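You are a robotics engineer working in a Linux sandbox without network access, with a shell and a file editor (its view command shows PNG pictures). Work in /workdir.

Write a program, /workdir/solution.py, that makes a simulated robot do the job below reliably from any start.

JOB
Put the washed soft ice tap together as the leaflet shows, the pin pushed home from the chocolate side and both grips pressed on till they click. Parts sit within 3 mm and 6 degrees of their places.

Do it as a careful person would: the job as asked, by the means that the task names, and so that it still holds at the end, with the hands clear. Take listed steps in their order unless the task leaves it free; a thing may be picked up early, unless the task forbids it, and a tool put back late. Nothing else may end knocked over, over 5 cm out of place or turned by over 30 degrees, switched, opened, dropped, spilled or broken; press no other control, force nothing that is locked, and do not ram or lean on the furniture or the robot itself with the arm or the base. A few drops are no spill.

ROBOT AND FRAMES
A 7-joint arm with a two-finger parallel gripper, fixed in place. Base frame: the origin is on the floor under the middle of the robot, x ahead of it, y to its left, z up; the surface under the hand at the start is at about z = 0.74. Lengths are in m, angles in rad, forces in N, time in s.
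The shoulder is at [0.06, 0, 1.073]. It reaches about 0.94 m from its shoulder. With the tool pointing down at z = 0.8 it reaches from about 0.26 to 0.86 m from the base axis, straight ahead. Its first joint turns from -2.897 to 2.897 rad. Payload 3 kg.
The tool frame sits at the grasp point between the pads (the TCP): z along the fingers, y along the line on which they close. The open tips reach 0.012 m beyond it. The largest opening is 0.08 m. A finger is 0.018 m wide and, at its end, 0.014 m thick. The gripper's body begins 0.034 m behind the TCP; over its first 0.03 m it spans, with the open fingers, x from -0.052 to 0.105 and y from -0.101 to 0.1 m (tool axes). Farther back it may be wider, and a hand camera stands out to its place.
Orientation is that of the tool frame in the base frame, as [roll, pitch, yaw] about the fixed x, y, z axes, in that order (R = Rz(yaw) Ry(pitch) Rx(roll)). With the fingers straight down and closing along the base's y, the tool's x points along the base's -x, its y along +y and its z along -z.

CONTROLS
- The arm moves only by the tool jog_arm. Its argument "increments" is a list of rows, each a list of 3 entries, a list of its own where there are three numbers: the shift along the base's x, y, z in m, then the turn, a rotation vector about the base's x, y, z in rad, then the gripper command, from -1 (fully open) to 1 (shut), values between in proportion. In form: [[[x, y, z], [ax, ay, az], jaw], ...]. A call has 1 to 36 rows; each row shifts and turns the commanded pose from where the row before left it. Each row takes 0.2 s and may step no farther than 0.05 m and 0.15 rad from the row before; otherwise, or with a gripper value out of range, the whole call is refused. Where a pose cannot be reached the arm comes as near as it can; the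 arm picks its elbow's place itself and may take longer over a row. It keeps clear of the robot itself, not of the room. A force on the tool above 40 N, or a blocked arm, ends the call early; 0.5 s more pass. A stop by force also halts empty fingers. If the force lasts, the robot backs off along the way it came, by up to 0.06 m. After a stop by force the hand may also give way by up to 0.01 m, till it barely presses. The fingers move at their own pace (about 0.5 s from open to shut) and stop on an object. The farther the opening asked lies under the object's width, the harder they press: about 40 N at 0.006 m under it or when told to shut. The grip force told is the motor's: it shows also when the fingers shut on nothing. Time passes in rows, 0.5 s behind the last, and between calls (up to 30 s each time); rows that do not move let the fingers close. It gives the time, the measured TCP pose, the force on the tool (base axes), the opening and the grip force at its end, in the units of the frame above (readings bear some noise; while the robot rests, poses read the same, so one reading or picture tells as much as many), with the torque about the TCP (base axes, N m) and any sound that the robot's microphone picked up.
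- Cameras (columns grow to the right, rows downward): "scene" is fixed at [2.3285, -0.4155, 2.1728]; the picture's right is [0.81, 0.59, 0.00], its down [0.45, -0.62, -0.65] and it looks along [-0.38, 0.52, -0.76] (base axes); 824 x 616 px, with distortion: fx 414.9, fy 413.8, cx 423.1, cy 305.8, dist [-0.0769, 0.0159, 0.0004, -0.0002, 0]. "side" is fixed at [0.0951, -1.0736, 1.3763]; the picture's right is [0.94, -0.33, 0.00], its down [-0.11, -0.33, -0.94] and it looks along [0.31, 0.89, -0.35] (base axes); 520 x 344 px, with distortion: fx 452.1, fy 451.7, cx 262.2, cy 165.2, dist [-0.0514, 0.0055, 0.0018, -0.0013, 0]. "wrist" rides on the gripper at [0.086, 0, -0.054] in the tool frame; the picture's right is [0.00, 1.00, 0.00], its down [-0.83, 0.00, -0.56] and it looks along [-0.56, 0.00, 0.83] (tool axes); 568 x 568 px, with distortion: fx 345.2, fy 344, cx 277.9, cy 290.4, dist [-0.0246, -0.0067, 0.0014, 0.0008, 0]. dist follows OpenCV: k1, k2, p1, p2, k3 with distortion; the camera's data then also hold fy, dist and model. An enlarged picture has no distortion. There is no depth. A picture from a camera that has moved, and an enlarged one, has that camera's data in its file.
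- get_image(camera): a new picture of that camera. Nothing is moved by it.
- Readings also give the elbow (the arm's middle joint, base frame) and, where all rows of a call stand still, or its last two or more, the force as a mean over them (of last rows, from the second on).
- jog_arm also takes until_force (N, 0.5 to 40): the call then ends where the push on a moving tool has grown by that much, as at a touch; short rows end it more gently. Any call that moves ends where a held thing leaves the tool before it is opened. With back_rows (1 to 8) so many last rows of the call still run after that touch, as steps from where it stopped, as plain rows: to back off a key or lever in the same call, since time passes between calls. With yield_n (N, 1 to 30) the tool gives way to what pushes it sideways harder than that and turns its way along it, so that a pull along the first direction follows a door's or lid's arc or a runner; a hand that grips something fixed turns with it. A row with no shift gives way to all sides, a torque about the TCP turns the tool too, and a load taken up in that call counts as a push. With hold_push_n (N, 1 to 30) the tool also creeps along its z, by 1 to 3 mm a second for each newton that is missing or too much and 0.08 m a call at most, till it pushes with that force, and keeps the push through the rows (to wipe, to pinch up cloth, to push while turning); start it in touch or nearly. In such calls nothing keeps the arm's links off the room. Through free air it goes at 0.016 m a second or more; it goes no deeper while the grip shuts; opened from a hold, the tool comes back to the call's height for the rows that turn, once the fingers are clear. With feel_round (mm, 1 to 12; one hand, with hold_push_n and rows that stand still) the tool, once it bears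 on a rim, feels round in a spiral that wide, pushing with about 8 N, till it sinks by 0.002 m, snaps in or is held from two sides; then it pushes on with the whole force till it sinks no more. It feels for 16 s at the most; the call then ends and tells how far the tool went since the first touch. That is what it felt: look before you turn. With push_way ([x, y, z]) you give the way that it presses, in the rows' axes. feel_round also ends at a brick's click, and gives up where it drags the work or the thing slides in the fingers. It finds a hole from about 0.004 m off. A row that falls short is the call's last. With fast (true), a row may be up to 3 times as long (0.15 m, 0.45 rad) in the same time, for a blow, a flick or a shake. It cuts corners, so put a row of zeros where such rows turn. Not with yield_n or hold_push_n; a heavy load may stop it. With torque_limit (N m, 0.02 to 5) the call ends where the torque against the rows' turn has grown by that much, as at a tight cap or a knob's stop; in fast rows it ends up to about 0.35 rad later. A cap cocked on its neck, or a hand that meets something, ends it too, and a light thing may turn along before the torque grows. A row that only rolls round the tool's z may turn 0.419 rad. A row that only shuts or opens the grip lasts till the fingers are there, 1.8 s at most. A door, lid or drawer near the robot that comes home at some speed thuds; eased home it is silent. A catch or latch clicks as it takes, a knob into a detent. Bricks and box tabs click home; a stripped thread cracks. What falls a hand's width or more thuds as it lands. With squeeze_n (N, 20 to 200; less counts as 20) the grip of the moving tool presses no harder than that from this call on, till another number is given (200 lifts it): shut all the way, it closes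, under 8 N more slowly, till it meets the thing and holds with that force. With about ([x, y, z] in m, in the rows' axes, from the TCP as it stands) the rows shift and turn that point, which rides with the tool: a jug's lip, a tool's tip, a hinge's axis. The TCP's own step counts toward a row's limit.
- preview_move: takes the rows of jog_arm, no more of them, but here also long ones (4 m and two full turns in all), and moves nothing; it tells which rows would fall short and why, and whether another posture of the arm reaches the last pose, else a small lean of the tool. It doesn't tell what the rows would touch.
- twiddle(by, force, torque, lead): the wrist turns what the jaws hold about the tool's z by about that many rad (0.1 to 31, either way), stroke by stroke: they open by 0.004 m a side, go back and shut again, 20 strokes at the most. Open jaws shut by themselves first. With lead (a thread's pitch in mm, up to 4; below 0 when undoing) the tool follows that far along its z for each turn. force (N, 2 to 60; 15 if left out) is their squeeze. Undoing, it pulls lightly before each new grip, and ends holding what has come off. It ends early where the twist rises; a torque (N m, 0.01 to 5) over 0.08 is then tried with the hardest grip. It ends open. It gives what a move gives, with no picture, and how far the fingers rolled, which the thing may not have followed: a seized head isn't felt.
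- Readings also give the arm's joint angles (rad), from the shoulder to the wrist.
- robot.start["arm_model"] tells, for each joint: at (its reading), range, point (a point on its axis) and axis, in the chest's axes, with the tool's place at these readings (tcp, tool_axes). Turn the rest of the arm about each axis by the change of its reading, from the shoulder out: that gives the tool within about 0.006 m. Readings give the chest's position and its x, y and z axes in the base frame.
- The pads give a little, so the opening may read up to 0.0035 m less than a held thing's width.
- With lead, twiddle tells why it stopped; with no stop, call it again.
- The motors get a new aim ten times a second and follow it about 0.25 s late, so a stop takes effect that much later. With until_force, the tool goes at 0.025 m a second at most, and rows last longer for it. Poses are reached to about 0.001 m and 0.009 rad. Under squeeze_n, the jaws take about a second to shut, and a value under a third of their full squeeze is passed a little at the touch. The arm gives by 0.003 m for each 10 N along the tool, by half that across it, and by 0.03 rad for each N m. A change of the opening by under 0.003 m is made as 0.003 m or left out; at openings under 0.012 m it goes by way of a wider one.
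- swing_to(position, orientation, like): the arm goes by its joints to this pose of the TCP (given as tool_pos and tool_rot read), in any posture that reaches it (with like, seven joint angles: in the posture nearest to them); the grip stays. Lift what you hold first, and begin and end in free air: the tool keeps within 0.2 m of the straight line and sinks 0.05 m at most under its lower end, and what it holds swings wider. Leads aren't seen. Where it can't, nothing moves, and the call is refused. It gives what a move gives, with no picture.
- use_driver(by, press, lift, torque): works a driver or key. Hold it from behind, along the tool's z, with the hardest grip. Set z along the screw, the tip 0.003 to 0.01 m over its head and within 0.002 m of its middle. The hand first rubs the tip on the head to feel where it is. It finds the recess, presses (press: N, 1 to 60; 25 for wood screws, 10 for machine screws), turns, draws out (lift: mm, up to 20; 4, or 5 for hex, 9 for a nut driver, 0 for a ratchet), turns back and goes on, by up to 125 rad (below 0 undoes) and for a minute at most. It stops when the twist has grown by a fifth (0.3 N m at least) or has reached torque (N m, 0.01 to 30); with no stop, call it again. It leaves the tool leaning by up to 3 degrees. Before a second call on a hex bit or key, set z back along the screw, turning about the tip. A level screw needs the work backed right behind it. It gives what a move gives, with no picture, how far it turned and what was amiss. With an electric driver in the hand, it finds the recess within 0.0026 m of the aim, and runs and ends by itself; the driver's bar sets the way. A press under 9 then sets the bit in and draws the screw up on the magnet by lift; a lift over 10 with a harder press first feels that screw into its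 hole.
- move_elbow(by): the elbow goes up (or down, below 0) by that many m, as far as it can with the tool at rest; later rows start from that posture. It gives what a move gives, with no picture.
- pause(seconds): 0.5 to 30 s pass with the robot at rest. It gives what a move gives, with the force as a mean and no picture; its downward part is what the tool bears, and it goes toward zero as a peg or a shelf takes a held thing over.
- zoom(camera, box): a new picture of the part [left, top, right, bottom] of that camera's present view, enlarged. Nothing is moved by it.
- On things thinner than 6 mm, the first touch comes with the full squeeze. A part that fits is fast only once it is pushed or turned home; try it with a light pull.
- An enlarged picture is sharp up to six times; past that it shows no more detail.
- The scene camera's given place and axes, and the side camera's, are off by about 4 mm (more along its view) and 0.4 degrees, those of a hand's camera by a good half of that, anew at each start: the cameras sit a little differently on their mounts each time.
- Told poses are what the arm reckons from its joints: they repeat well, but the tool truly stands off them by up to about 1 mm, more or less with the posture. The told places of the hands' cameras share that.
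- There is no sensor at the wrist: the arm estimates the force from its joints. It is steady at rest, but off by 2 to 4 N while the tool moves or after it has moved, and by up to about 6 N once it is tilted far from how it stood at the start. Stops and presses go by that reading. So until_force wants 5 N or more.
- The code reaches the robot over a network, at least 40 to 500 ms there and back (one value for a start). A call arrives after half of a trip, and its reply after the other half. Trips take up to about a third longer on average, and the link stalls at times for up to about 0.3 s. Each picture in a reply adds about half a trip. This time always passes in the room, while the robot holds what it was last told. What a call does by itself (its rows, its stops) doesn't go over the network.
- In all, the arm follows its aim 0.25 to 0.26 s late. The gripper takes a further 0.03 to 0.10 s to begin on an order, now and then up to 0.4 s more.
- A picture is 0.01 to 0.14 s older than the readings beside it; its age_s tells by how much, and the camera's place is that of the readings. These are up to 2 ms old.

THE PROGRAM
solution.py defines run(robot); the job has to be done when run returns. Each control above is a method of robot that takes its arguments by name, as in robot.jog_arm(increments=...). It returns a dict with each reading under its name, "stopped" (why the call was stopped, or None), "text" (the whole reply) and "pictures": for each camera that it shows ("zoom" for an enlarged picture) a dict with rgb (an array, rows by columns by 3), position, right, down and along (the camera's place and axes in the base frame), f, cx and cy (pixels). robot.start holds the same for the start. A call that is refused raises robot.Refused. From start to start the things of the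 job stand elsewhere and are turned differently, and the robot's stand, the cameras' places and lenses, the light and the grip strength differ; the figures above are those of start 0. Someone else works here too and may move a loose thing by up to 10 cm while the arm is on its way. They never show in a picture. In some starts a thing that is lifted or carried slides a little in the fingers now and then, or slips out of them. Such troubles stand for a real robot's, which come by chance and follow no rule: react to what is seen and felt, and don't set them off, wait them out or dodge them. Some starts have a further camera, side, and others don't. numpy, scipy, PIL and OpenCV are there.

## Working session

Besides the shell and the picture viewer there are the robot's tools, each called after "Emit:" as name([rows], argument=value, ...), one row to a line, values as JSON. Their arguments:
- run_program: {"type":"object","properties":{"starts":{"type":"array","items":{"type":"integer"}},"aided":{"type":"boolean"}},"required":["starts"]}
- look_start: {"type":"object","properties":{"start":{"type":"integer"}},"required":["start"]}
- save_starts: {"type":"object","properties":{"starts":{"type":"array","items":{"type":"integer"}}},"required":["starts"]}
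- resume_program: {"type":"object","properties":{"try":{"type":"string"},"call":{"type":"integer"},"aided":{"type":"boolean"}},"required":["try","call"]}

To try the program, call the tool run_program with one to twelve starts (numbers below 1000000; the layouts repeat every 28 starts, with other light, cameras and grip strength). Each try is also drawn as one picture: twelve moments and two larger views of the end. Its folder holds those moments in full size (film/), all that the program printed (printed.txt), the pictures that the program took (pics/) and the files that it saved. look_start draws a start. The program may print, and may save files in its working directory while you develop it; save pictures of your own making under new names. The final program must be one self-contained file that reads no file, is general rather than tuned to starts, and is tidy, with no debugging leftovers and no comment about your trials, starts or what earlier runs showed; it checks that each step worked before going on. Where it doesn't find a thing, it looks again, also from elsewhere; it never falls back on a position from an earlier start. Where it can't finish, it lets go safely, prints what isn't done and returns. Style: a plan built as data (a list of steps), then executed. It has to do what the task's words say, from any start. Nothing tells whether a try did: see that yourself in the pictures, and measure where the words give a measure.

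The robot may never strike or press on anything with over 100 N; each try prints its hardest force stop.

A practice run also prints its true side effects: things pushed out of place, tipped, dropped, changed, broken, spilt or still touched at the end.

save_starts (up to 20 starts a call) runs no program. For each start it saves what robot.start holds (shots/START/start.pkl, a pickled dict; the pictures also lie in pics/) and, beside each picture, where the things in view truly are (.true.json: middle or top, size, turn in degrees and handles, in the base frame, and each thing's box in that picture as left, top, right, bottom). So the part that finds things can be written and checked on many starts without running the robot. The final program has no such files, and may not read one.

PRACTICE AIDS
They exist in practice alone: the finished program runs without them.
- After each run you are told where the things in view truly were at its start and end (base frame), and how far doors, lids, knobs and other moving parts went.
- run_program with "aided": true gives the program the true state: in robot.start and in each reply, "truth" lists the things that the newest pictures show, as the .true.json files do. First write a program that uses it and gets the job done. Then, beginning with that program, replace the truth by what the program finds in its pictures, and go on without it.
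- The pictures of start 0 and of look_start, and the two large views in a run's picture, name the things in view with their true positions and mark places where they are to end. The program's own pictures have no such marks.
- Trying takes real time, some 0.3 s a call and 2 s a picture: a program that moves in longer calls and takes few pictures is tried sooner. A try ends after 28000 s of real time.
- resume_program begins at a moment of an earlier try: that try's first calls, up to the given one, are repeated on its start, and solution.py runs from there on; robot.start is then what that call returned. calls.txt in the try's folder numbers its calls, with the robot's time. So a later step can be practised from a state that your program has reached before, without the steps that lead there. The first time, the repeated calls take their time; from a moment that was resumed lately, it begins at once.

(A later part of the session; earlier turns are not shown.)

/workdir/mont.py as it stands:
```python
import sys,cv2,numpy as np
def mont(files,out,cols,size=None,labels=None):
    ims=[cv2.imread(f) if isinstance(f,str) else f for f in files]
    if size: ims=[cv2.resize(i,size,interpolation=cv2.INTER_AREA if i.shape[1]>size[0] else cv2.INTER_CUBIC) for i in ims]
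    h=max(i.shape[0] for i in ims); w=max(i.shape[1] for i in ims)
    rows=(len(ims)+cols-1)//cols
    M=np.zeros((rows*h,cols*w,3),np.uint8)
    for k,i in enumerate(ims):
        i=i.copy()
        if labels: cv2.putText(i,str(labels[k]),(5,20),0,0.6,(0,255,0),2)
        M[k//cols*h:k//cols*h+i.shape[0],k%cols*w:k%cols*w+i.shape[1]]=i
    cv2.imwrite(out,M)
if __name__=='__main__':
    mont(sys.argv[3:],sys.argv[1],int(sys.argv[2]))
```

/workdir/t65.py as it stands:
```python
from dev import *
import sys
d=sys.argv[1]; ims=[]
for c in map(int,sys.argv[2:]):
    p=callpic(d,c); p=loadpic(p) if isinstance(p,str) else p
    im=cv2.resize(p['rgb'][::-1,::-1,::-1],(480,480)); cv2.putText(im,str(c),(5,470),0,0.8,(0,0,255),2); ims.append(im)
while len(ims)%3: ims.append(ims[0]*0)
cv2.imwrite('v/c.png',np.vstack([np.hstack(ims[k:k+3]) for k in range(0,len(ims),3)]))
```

View /workdir/v/c.png

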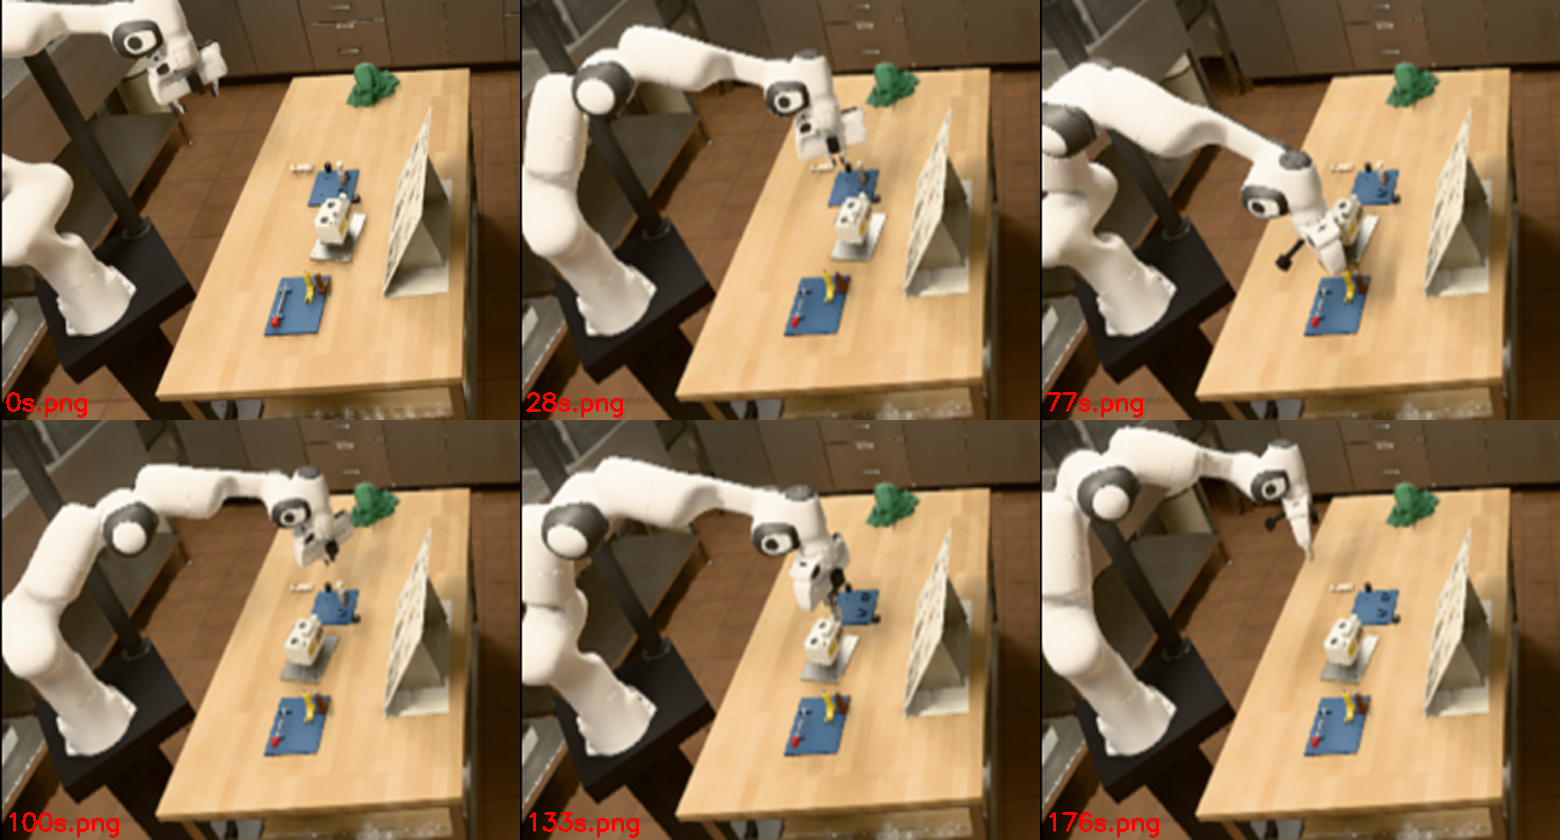

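View /workdir/runs/037_start211/film.png

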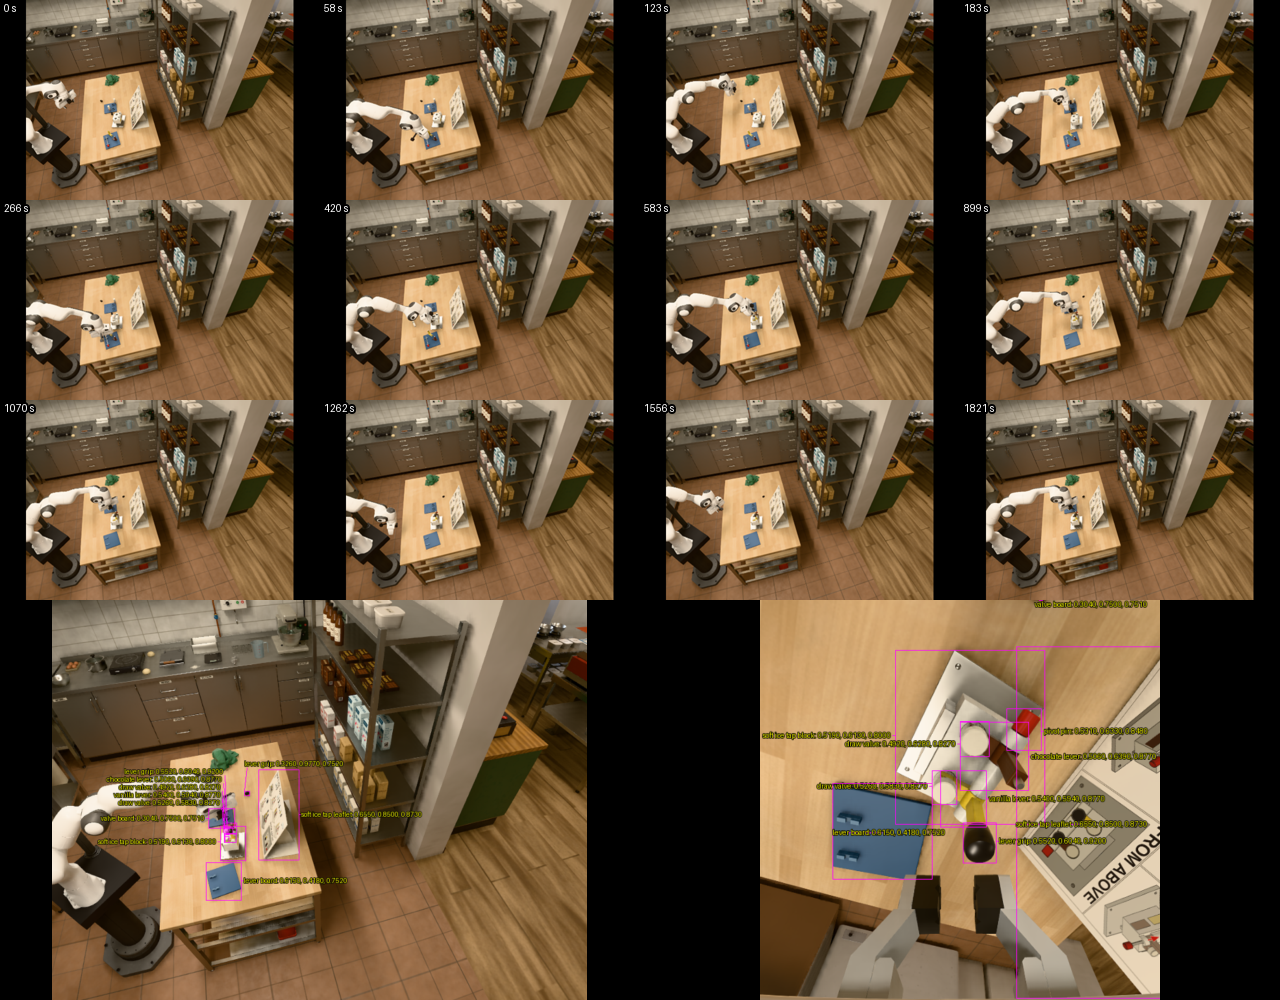

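```bash
cd /workdir && awk '$2>780 && $2<960' runs/037_start211/calls.txt | tr '\n' ';' ; echo; cat dev.py | head -60; cat tail_t.py; cat tail_spy.py; cat tail_dev.py
```

```text
347 786.0 s swing_to;348 786.3 s zoom;349 788.5 s swing_to;350 788.8 s zoom;351 794.1 s swing_to;352 794.4 s zoom;353 797.5 s swing_to;354 797.8 s zoom;355 803.9 s swing_to;356 804.2 s zoom;357 810.8 s swing_to;358 811.1 s zoom;359 813.1 s swing_to;360 813.4 s zoom;361 816.5 s swing_to;362 816.7 s zoom;363 818.8 s swing_to;364 819.0 s zoom;365 820.9 s swing_to;366 821.2 s zoom;367 823.9 s swing_to;368 824.2 s zoom;369 830.8 s swing_to;370 831.0 s zoom;371 834.8 s swing_to;372 835.0 s zoom;373 838.1 s swing_to;374 838.5 s zoom;375 842.5 s swing_to;376 842.8 s zoom;377 845.4 s swing_to;378 845.8 s zoom;379 847.9 s swing_to;380 848.2 s zoom;381 851.0 s swing_to;382 851.3 s zoom;383 853.3 s swing_to;384 853.6 s zoom;385 856.3 s swing_to;386 856.6 s zoom;387 858.3 s swing_to;388 858.5 s zoom;389 863.0 s swing_to;390 864.0 s swing_to;391 864.4 s zoom;392 867.2 s swing_to;393 867.6 s zoom;394 873.0 s swing_to;395 873.3 s zoom;396 876.4 s swing_to;397 876.7 s zoom;398 879.4 s jog_arm;399 885.5 s swing_to;400 885.8 s zoom;401 888.6 s jog_arm;402 893.5 s jog_arm;403 894.6 s jog_arm;404 896.2 s jog_arm;405 898.6 s jog_arm;406 899.0 s zoom;407 903.5 s swing_to;408 911.8 s jog_arm;409 919.8 s jog_arm;410 925.4 s jog_arm;411 926.8 s swing_to;412 927.1 s zoom;413 927.6 s zoom;414 930.0 s jog_arm;415 935.5 s jog_arm;416 936.5 s jog_arm;417 937.7 s jog_arm;418 940.3 s jog_arm;419 941.8 s swing_to;420 944.9 s swing_to;421 945.2 s zoom;422 946.6 s jog_arm;423 949.8 s swing_to;424 950.0 s get_image;425 953.3 s swing_to;426 953.6 s get_image;427 956.8 s swing_to;428 957.2 s get_image;
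import glob,json,pickle,time,sys,os
for _f in sorted(glob.glob('/workdir/src/[a-y]_*.py')): exec(compile(open(_f).read(),_f,'exec'))
from mont import mont
FIXTURES = (LEAFLET, BLOCK, LEVER_BOARD, VALVE_BOARD)
np.set_printoptions(precision=2,suppress=True,linewidth=200)
def loadpic(f):
    d=json.load(open(f[:-4]+'.json')); d['rgb']=cv2.imread(f)[:,:,::-1].copy(); return d
def overlay(view,things,scale=1,flip=True,col=(0,255,0)):
    im=cv2.resize(view.rgb[:,:,::-1],None,fx=scale,fy=scale,interpolation=cv2.INTER_CUBIC).copy()
    for shape,at in things:
        p,w,o,c=shape.lines(at,view.eye,view.blockers)
        for u in (view.project(p)+0.5)*scale-0.5:
            if abs(u).max()<5000: cv2.circle(im,(int(round(u[0]*16)),int(round(u[1]*16))),14,col,-1,cv2.LINE_AA,4)
    return im[::-1,::-1].copy() if flip else im
def tpose(c,yaw,mid): return shift(c)@spin(Z,yaw)@shift(-np.array(mid))

PAL=np.array([(255,255,255),(150,150,150),(0,230,255),(20,70,150),(255,0,255),(0,0,255),(200,100,0),(60,110,60),(0,0,0),(0,0,0)],np.uint8)
def classim(v,flip=True):
    c=v.colours.copy(); c[STEEL]*=0.8; c[RED]*=1.1; c[PLAIN]=0.5; c[PAPER]=0; im=PAL[c.argmax(0)]
    return im[::-1,::-1].copy() if flip else im
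def M(o): return pose(Rotation.from_euler('xyz',o['tool_rot']).as_matrix(),o['tool_pos'])
def truths(s):
    out=[]
    for k in (s%28,s%28+28):
        for f in glob.glob(f'/workdir/shots/{k}/pics/*.true.json'):
            for t in json.load(open(f))['things']:
                if not any(u['name']==t['name'] and np.linalg.norm(np.subtract(u['centre'],t['centre']))<0.004 for u in out): out.append(t)
    return out
def dataset(s):
    d=sorted(glob.glob(f'/workdir/runs/*_start{s}/data.pkl'))[-1]; D=pickle.load(open(d,'rb')); d=os.path.dirname(d)
    for e,f in zip(D['log'],sorted(glob.glob(f"{d}/pics/*.png"))[-len(D['log']):]):
        v=View(loadpic(f),D['tint']); v.pose=v.told@D['corr']; v.blockers=[(fingers_shape(round(e['width'],3)),e['tool'])]; v.tool=e['tool']; e['view']=v
    K={k.name:k for k in FIXTURES}; D['things']=[Thing(K[n],at) for n,at in D['things']]
    D['over']=[e['view'] for e in D['log'] if e['tag']=='over']; D['block']=[e['view'] for e in D['log'] if e['tag']=='block']
    P=[e for e in D['log'] if isinstance(e['tag'],dict)]
    D['parts']=[(P[k]['tag'],[P[k]['view'],P[k+1]['view']]) for k in range(0,len(P),2)]
    return D
KINDS={'draw valve':VALVE,'vanilla lever':VANILLA,'chocolate lever':CHOCOLATE,'pivot pin':PIN,'lever grip':GRIP}
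class Mock:
    class Refused(Exception): pass
    def __init__(s,n):
        s.start=pickle.load(open(f'/workdir/shots/{n}/start.pkl','rb')); s.o=dict(s.start); s.K=Kinematics(s.start); s.log=[]
    def put(s,T,q):
        s.o=dict(s.o,tool_pos=T[:3,3].tolist(),tool_rot=Rotation.from_matrix(T[:3,:3]).as_euler('xyz').tolist(),stopped=None); s.o['joint angles']=list(q); return s.o
    def swing_to(s,position,orientation,like):
        s.log.append('swing'); return s.put(pose(Rotation.from_euler('xyz',orientation).as_matrix(),position),like)
def callpic(d,call):
    L=[l.split() for l in open(d+'/calls.txt')]; P=[int(l[0]) for l in L if l[-1] in('zoom','get_image')]
    F=[f for f in sorted(glob.glob(d+'/pics/*.png'),key=lambda f:int(os.path.basename(f).split('_')[0])) if not os.path.basename(f).startswith('000')]
    return F[P.index(call)]

_ts = Fitter.take_stock
def _ts2(self):
    if not self.handled: self.handled = {VALVE, VANILLA}; self.neared = True
    _ts(self)
Fitter.take_stock = _ts2
PLAN[:] = PLAN[:5]
_br = best_reach
def best_reach(k, o, s, limit=np.inf, prices=0.0):
    if sys._getframe(1).f_code.co_name == 'reach_to_take': prices = np.where(np.isfinite(prices), 0, np.inf)
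    return _br(k, o, s, limit, prices)
_run2 = run
def run(robot):
    robot.start['pictures'] = robot.get_image(camera='wrist')['pictures']
    _run2(robot)

import pickle, time, builtins
np.set_printoptions(precision=2, suppress=True, linewidth=200)
LOG = open('log.txt', 'w')
def log(*a): builtins.print(*a, file=LOG, flush=True)
class Spy:
    def __init__(s, robot):
        s.r, s.start, s.Refused, s.truth, s.n = robot, robot.start, robot.Refused, [], 0
        s.note(robot.start)
    def note(s, o):
        for t in o.get('truth') or []:
            s.truth = [u for u in s.truth if not (u['name'] == t['name'] and np.linalg.norm(np.subtract(u['centre'], t['centre'])) < 0.004)] + [t]
    def __getattr__(s, name):
        def call(**k):
            try: o = getattr(s.r, name)(**k)
            except s.Refused as e:
                log('   REFUSED', name, e); raise
            s.note(o); s.n += 1; s.last = o
            if 'tool_pos' in o and name not in ('zoom', 'get_image'):
                extra = {a: b for a, b in k.items() if a not in ('increments', 'position', 'orientation', 'like')}
                log(f"   {s.n} {o['time_s']:.0f}s {name[:5]} {len(k.get('increments', []))} {extra or ''} p{np.array(o['tool_pos']) * 1000} F{np.array(o['force']).round(1)} w{o['grip_width'] * 1000:.1f} g{o['grasp_force']:.0f}", o['stopped'] or '', {a: b for a, b in o.items() if a not in s.start and a not in ('truth','mean force') and 'joints allow' not in a} or '')
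            return o
        return call
KINDS={'draw valve':VALVE,'vanilla lever':VANILLA,'chocolate lever':CHOCOLATE,'pivot pin':PIN,'lever grip':GRIP}

import sys, traceback
def _wrap_fit():
    g = globals(); bf = best_fit
    def spy_fit(views, shape, starts, *a, **k):
        at, q = bf(views, shape, starts, *a, **k)
        who = sys._getframe(1).f_code.co_name
        if who not in ('calibrate', 'find_standing') and at is not None:
            d = difference(at @ shift(shape.middle), starts[0] @ shift(shape.middle))
            mid = apply(at, shape.middle)
            T = [t for t in ROBOT.last.get('truth') or [] if (KINDS.get(t['name']) or BLOCK).shape is shape and (t['name'] in KINDS or 'block' in t['name'])]
            tr = min([(np.array(t['centre']) - mid) * 1000 for t in T], key=np.linalg.norm, default='')
            log(f'  fit {who} q{q:.2f} at{(mid*1000).round(1)} tilt{np.degrees(angle(at[:3,2],Z)):.0f} d{(d[:3]*1000).round(1)}{np.degrees(d[3:]).round(1)}', tr if isinstance(tr, str) else f'true{tr.round(1)}')
        return at, q
    g['best_fit'] = spy_fit
_wrap_fit()
def _trace(cls, *names):
    for name in names:
        def wrap(f, name=name):
            def g(self, *a, **k):
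                t0 = time.process_time()
                d = []
                for x in a:
                    if isinstance(x, Step): d.append(x.words)
                    elif isinstance(x, Kind): d.append(x.name)
                    elif isinstance(x, Grasp): d.append(f'grasp z{x.tool[:3,2].round(2)} p{(x.tool[:3,3]*1000).round()} c{x.cost:.1f}')
                    elif isinstance(x, Reach): d.append(f'reach z{x.tool[:3,2].round(2)} c{x.cost:.1f} o{x.opening*1000:.0f}' + ' askew' * x.askew + ' drawn' * x.drawn)
                    elif isinstance(x, float): d.append(round(x, 3))
                    elif isinstance(x, np.ndarray) and x.size == 3: d.append((x*1000).round())
                name in ('miss', 'awkwardness') or log(f'{name.upper()}', *d, f'cpu{t0:.0f}')
                try: r = f(self, *a, **k)
                except Trouble as e:
                    log(f'TROUBLE in {name}: {e}'); raise
                if isinstance(r, (bool, float, np.bool_, np.ndarray)): log(f'  {name} ->', np.round(r * 1000, 1) if name in ('miss', 'press') else r)
                return r
            return g
        setattr(cls, name, wrap(getattr(cls, name)))
_trace(Fitter, 'draw_near', 'slide_block', 'make_way', 'put_block_back', 'awkwardness', 'miss', 'pick', 'lift', 'grasp', 'put', 'set_down', 'insert', 'press', 'is_home', 'push', 'recover')
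_trace(Scene, 'survey', 'measure_block', 'examine', 'look_about', 'find_parts', 'search_farther')
_pk = Fitter.pick
def _pick(self, step):
    try: return _pk(self, step)
    except Trouble as e:
        sc = self.scene
        if "can't be taken" in str(e): pickle.dump(dict(things=[(t.kind.name, t.at) for t in sc.things], seated={FITTINGS.index(k): sc.things.index(v) for k, v in sc.seated.items()}, table=sc.table, free=sc.free_places, joints=sc.arm.joints), open(f'scene{ROBOT.n}.pkl', 'wb'))
        raise
Fitter.pick = _pick
_ex = Scene.examine
def _examine(sc, kind, place, guesses=()):
    n = ROBOT.n; state = dict(things=[(t.kind.name, t.at) for t in sc.things], table=sc.table, bias=sc.arm.bias, corr=sc.correction, tint=sc.tint, kind=kind.name, place=place, mount=sc.arm.mount, width=sc.arm.width)
    r = _ex(sc, kind, place, guesses); state['truth'] = ROBOT.last.get('truth'); EX[n] = state; pickle.dump(EX, open('examined.pkl', 'wb'))
    log('  examine ->', r and r.kind.name); return r
Scene.examine = _examine; EX = {}
_run = run
def run(robot):
    global ROBOT
    ROBOT = Spy(robot); t0 = time.time()
    try: _run(ROBOT)
    except Exception:
        log(traceback.format_exc()); raise
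    finally: print(f'calls {ROBOT.n} cpu {time.process_time():.0f} real {time.time()-t0:.0f}')
```

```bash
cd /workdir && awk '$2>600 && $2<790' runs/037_start211/calls.txt | tr '\n' ';' ; echo; for k in 200 201 202 203 204 205 206 207 208 209 210 211; do awk -v k=$k 'BEGIN{p=0} {if($4=="jog_arm" && $2-p>7) n++; p=$2} END{print k, n+0}' runs/037_start$k/calls.txt; done; grep -h REFUSED runs/03[46]_*/log.txt | cut -c1-260 | sort | uniq -c | sort -rn | head -20
```

```text
270 600.6 s jog_arm;271 605.4 s jog_arm;272 606.6 s jog_arm;273 608.2 s jog_arm;274 610.6 s jog_arm;275 610.9 s zoom;276 615.5 s swing_to;277 617.8 s swing_to;278 618.1 s zoom;279 618.6 s zoom;280 620.5 s jog_arm;281 628.5 s jog_arm;282 636.4 s jog_arm;283 645.2 s jog_arm;284 647.8 s jog_arm;285 648.9 s jog_arm;286 651.5 s jog_arm;287 652.8 s swing_to;288 655.3 s swing_to;289 655.6 s zoom;290 658.3 s jog_arm;291 665.0 s swing_to;292 666.2 s swing_to;293 666.5 s zoom;294 669.2 s jog_arm;295 674.0 s jog_arm;296 675.2 s jog_arm;297 676.8 s jog_arm;298 679.2 s jog_arm;299 679.5 s zoom;300 688.1 s jog_arm;301 690.2 s swing_to;302 690.5 s get_image;303 691.9 s jog_arm;304 693.3 s swing_to;305 693.6 s get_image;306 695.9 s swing_to;307 696.2 s get_image;308 699.4 s swing_to;309 699.7 s get_image;310 705.2 s swing_to;311 705.5 s zoom;312 711.2 s swing_to;313 711.6 s zoom;314 716.7 s swing_to;315 717.9 s swing_to;316 718.1 s zoom;317 720.8 s swing_to;318 721.1 s zoom;319 723.4 s swing_to;320 723.7 s zoom;321 729.7 s swing_to;322 731.6 s swing_to;323 731.9 s zoom;324 737.0 s swing_to;325 738.1 s swing_to;326 738.5 s zoom;327 746.0 s swing_to;328 746.3 s zoom;329 749.1 s swing_to;330 749.4 s zoom;331 751.5 s swing_to;332 751.8 s zoom;333 754.4 s swing_to;334 757.0 s swing_to;335 757.3 s zoom;336 759.9 s swing_to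;337 761.9 s swing_to;338 762.2 s zoom;339 766.0 s swing_to;340 766.2 s zoom;341 770.1 s swing_to;342 770.5 s zoom;343 774.5 s swing_to;344 774.8 s zoom;345 779.1 s swing_to;346 779.4 s zoom;347 786.0 s swing_to;348 786.3 s zoom;349 788.5 s swing_to;350 788.8 s zoom;
200 8
201 7
202 7
203 7
204 7
205 7
206 7
207 7
208 11
209 10
210 7
211 14
      8    REFUSED swing_to it found no way there; nothing moved
```

```bash
cd /workdir && python3 t65.py runs/037_start211 293 299 302 400 406 412 && grep -B3 -A3 REFUSED runs/03[46]_*/log.txt | cut -c6-230 | head -70
```

```text
034_start100/log.txt-  fit check_hold q0.90 at[399.5 354.  797.1] tilt90 d[-0.3  0.4 -0.6][-0.2  0.3  0.4] true[ 0.5  1.  -0.1]
034_start100/log.txt-PUT drop a valve into the chocolate bore cpu83
034_start100/log.txt-   179 414s swing 0  p[372.4 326.  898.4] F[1.6 1.6 1.6] w22.4 g31  
034_start100/log.txt:   REFUSED swing_to it found no way there; nothing moved
034_start100/log.txt-   180 424s jog_a 36 {'until_force': 15} p[581.6 338.9 971.2] F[ 0.8 -0.4  1.9] w22.4 g32  
034_start100/log.txt-   181 432s jog_a 36 {'until_force': 15} p[659.2 291.1 967.9] F[0.5 1.  1.5] w22.4 g31  
034_start100/log.txt-   182 436s jog_a 16 {'until_force': 15} p[689.9 306.  987.6] F[-1.2  0.4  2.3] w22.4 g31  

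034_start100/log.txt-  fit check_hold q0.92 at[603.3 167.6 800.5] tilt80 d[ 0.4 -0.  -0.3][ 0.  -0.1  0.1] true[-0.3  0.4  0.5]
034_start100/log.txt-  fit check_hold q0.92 at[603.3 167.6 800.4] tilt81 d[ 0.4 -0.  -0.3][ 0.1 -0.2  0.1] true[-0.3  0.4  0.6]
034_start100/log.txt-PUT slide the chocolate lever onto its valve cpu108
034_start100/log.txt:   REFUSED swing_to it found no way there; nothing moved
034_start100/log.txt-   290 670s jog_a 36 {'until_force': 15} p[499.  216.6 825.1] F[1.7 0.1 2.6] w11.3 g31  
034_start100/log.txt-   291 678s jog_a 31 {'until_force': 15} p[431.7 256.4 836.4] F[-0.3  0.1  3.4] w11.3 g31  
034_start100/log.txt-  fit check_hold q0.92 at[419.7 270.4 809.4] tilt0 d[ 0.3 -0.   0.2][ 0.1 -0.  -0.1] true[-0.7 -0.4 -0.4]

034_start101/log.txt-  fit check_hold q0.91 at[163.  587.8 798.3] tilt180 d[-0.1 -0.1 -0.2][0.1 0.  0. ] true[0.  0.2 0.7]
034_start101/log.txt-  fit check_hold q0.93 at[162.9 587.8 798.4] tilt180 d[-0.1 -0.1 -0.2][0.7 0.  0. ] true[0.1 0.2 0.6]
034_start101/log.txt-PUT press a grip onto the chocolate lever cpu76
034_start101/log.txt:   REFUSED swing_to it found no way there; nothing moved
034_start101/log.txt-   216 499s jog_a 36 {'until_force': 15} p[216.8 532.6 811.4] F[-0.5  2.5 -1.7] w23.2 g39  
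034_start101/log.txt-   217 506s jog_a 31 {'until_force': 15} p[221.6 420.  827.5] F[ 0.4  2.4 -1.5] w23.2 g38  
034_start101/log.txt-   218 507s swing 0  p[222.1 419.8 787.2] F[0.5 1.3 0.2] w23.2 g39  

034_start108/log.txt-  fit check_hold q0.81 at[422.5 428.8 807.9] tilt90 d[-0.4  0.6  2.1][1.8 1.8 0. ] true[ 0.5 -0.8 -0.9]
034_start108/log.txt-PUT push the pin home from the chocolate side cpu61
034_start108/log.txt-   153 334s swing 0  p[289.5 386.9 911.2] F[ 1.2  1.3 -0.9] w16.6 g39  
034_start108/log.txt:   REFUSED swing_to it found no way there; nothing moved
034_start108/log.txt-   154 342s jog_a 36 {'until_force': 15} p[213.8 495.7 890.6] F[ 2.6 -1.3 -0.2] w16.6 g39  
034_start108/log.txt-   155 350s jog_a 36 {'until_force': 15} p[102.8 593.5 923.7] F[ 1.9 -0.3 -1. ] w16.6 g39  
034_start108/log.txt-   156 352s jog_a 4 {'until_force': 15} p[ 85.1 603.2 933.5] F[ 1.8 -0.2  0.3] w16.6 g39  

034_start110/log.txt-FIND_PARTS cpu71
034_start110/log.txt-SEARCH_FARTHER cpu71
034_start110/log.txt-PUT drop a valve into the vanilla bore cpu71
034_start110/log.txt:   REFUSED swing_to it found no way there; nothing moved
034_start110/log.txt-   136 281s jog_a 36 {'until_force': 15} p[470.5 235.7 930.5] F[ 0.3 -0.7 -0.6] w22.6 g36  
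034_start110/log.txt-   137 289s jog_a 36 {'until_force': 15} p[527.1 180.3 934.4] F[ 0.7 -2.  -2. ] w22.6 g37  
034_start110/log.txt-   138 294s jog_a 21 {'until_force': 15} p[563.2 146.6 945.9] F[ 0.  -3.2 -2.4] w22.6 g36  

036_start112/log.txt-  fit check_hold q0.87 at[468.7 371.3 799.2] tilt180 d[-0.2 -0.1 -0.5][ 0.3 -0.   0. ] true[1.3 0.7 0.8]
036_start112/log.txt-  fit check_hold q0.89 at[468.7 371.3 799.2] tilt179 d[-0.2 -0.1 -0.5][ 1.3 -0.6  0. ] true[1.3 0.7 0.8]
036_start112/log.txt-PUT press a grip onto the chocolate lever cpu68
036_start112/log.txt:   REFUSED swing_to it found no way there; nothing moved
036_start112/log.txt-   217 465s jog_a 36 {'until_force': 15} p[434.7 466.2 820.7] F[ 2.1  0.8 -1.2] w22.8 g40  
036_start112/log.txt-   218 472s jog_a 36 {'until_force': 15} p[378.5 392.3 827. ] F[ 1.7  2.1 -1.3] w22.8 g40  
036_start112/log.txt-   219 474s jog_a 3 {'until_force': 15} p[378.4 378.7 828.6] F[ 2.2  0.4 -1.6] w22.8 g40  

036_start114/log.txt-  fit check_hold q0.89 at[242.1 454.4 793. ] tilt93 d[0.4 0.1 0.4][-0.1  0.1 -0.6] true[ 0.9  0.6 -0. ]
036_start114/log.txt-  fit check_hold q0.89 at[242.1 454.4 793.1] tilt93 d[0.4 0.1 0.5][-0.1  0.1 -0.6] true[ 0.9  0.6 -0.1]
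036_start114/log.txt-PUT slide the vanilla lever onto its valve cpu66
036_start114/log.txt:   REFUSED swing_to it found no way there; nothing moved
036_start114/log.txt-   146 328s jog_a 36 {'until_force': 15} p[255.6 450.3 825.4] F[-1.1  0.7 -2.5] w11.2 g41  
036_start114/log.txt-   147 332s jog_a 16 {'until_force': 15} p[260.  459.1 836.7] F[-1.4  1.4 -2.6] w11.2 g41  
036_start114/log.txt-  fit check_hold q0.85 at[243.3 454.6 809.6] tilt10 d[-0.2  0.2 -0.4][0.  0.  0.1] true[ 0.7 -0.6  0.4]

036_start121/log.txt-  fit check_hold q0.99 at[377.7 374.  798. ] tilt87 d[ 0.2  0.2 -0. ][-0.3  0.3  0. ] true[ 0.3 -0.  -1. ]
036_start121/log.txt-  fit check_hold q0.99 at[377.7 374.1 798. ] tilt87 d[0.3 0.2 0. ][-0.4  0.3  0. ] true[ 0.3 -0.1 -1. ]
036_start121/log.txt-PUT press a grip onto the chocolate lever cpu82
036_start121/log.txt:   REFUSED swing_to it found no way there; nothing moved
036_start121/log.txt-   291 690s jog_a 36 {'until_force': 15} p[505.4 307.2 877. ] F[-0.6  0.  -0.4] w23.4 g32  
036_start121/log.txt-   292 699s jog_a 36 {'until_force': 15} p[619.6 174.3 988.5] F[-0.6  0.3  0.3] w23.4 g32  
036_start121/log.txt-   293 701s jog_a 4 {'until_force': 15} p[ 628.2  155.9 1001.4] F[-0.2  0.1 -0.3] w23.4 g32  
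```

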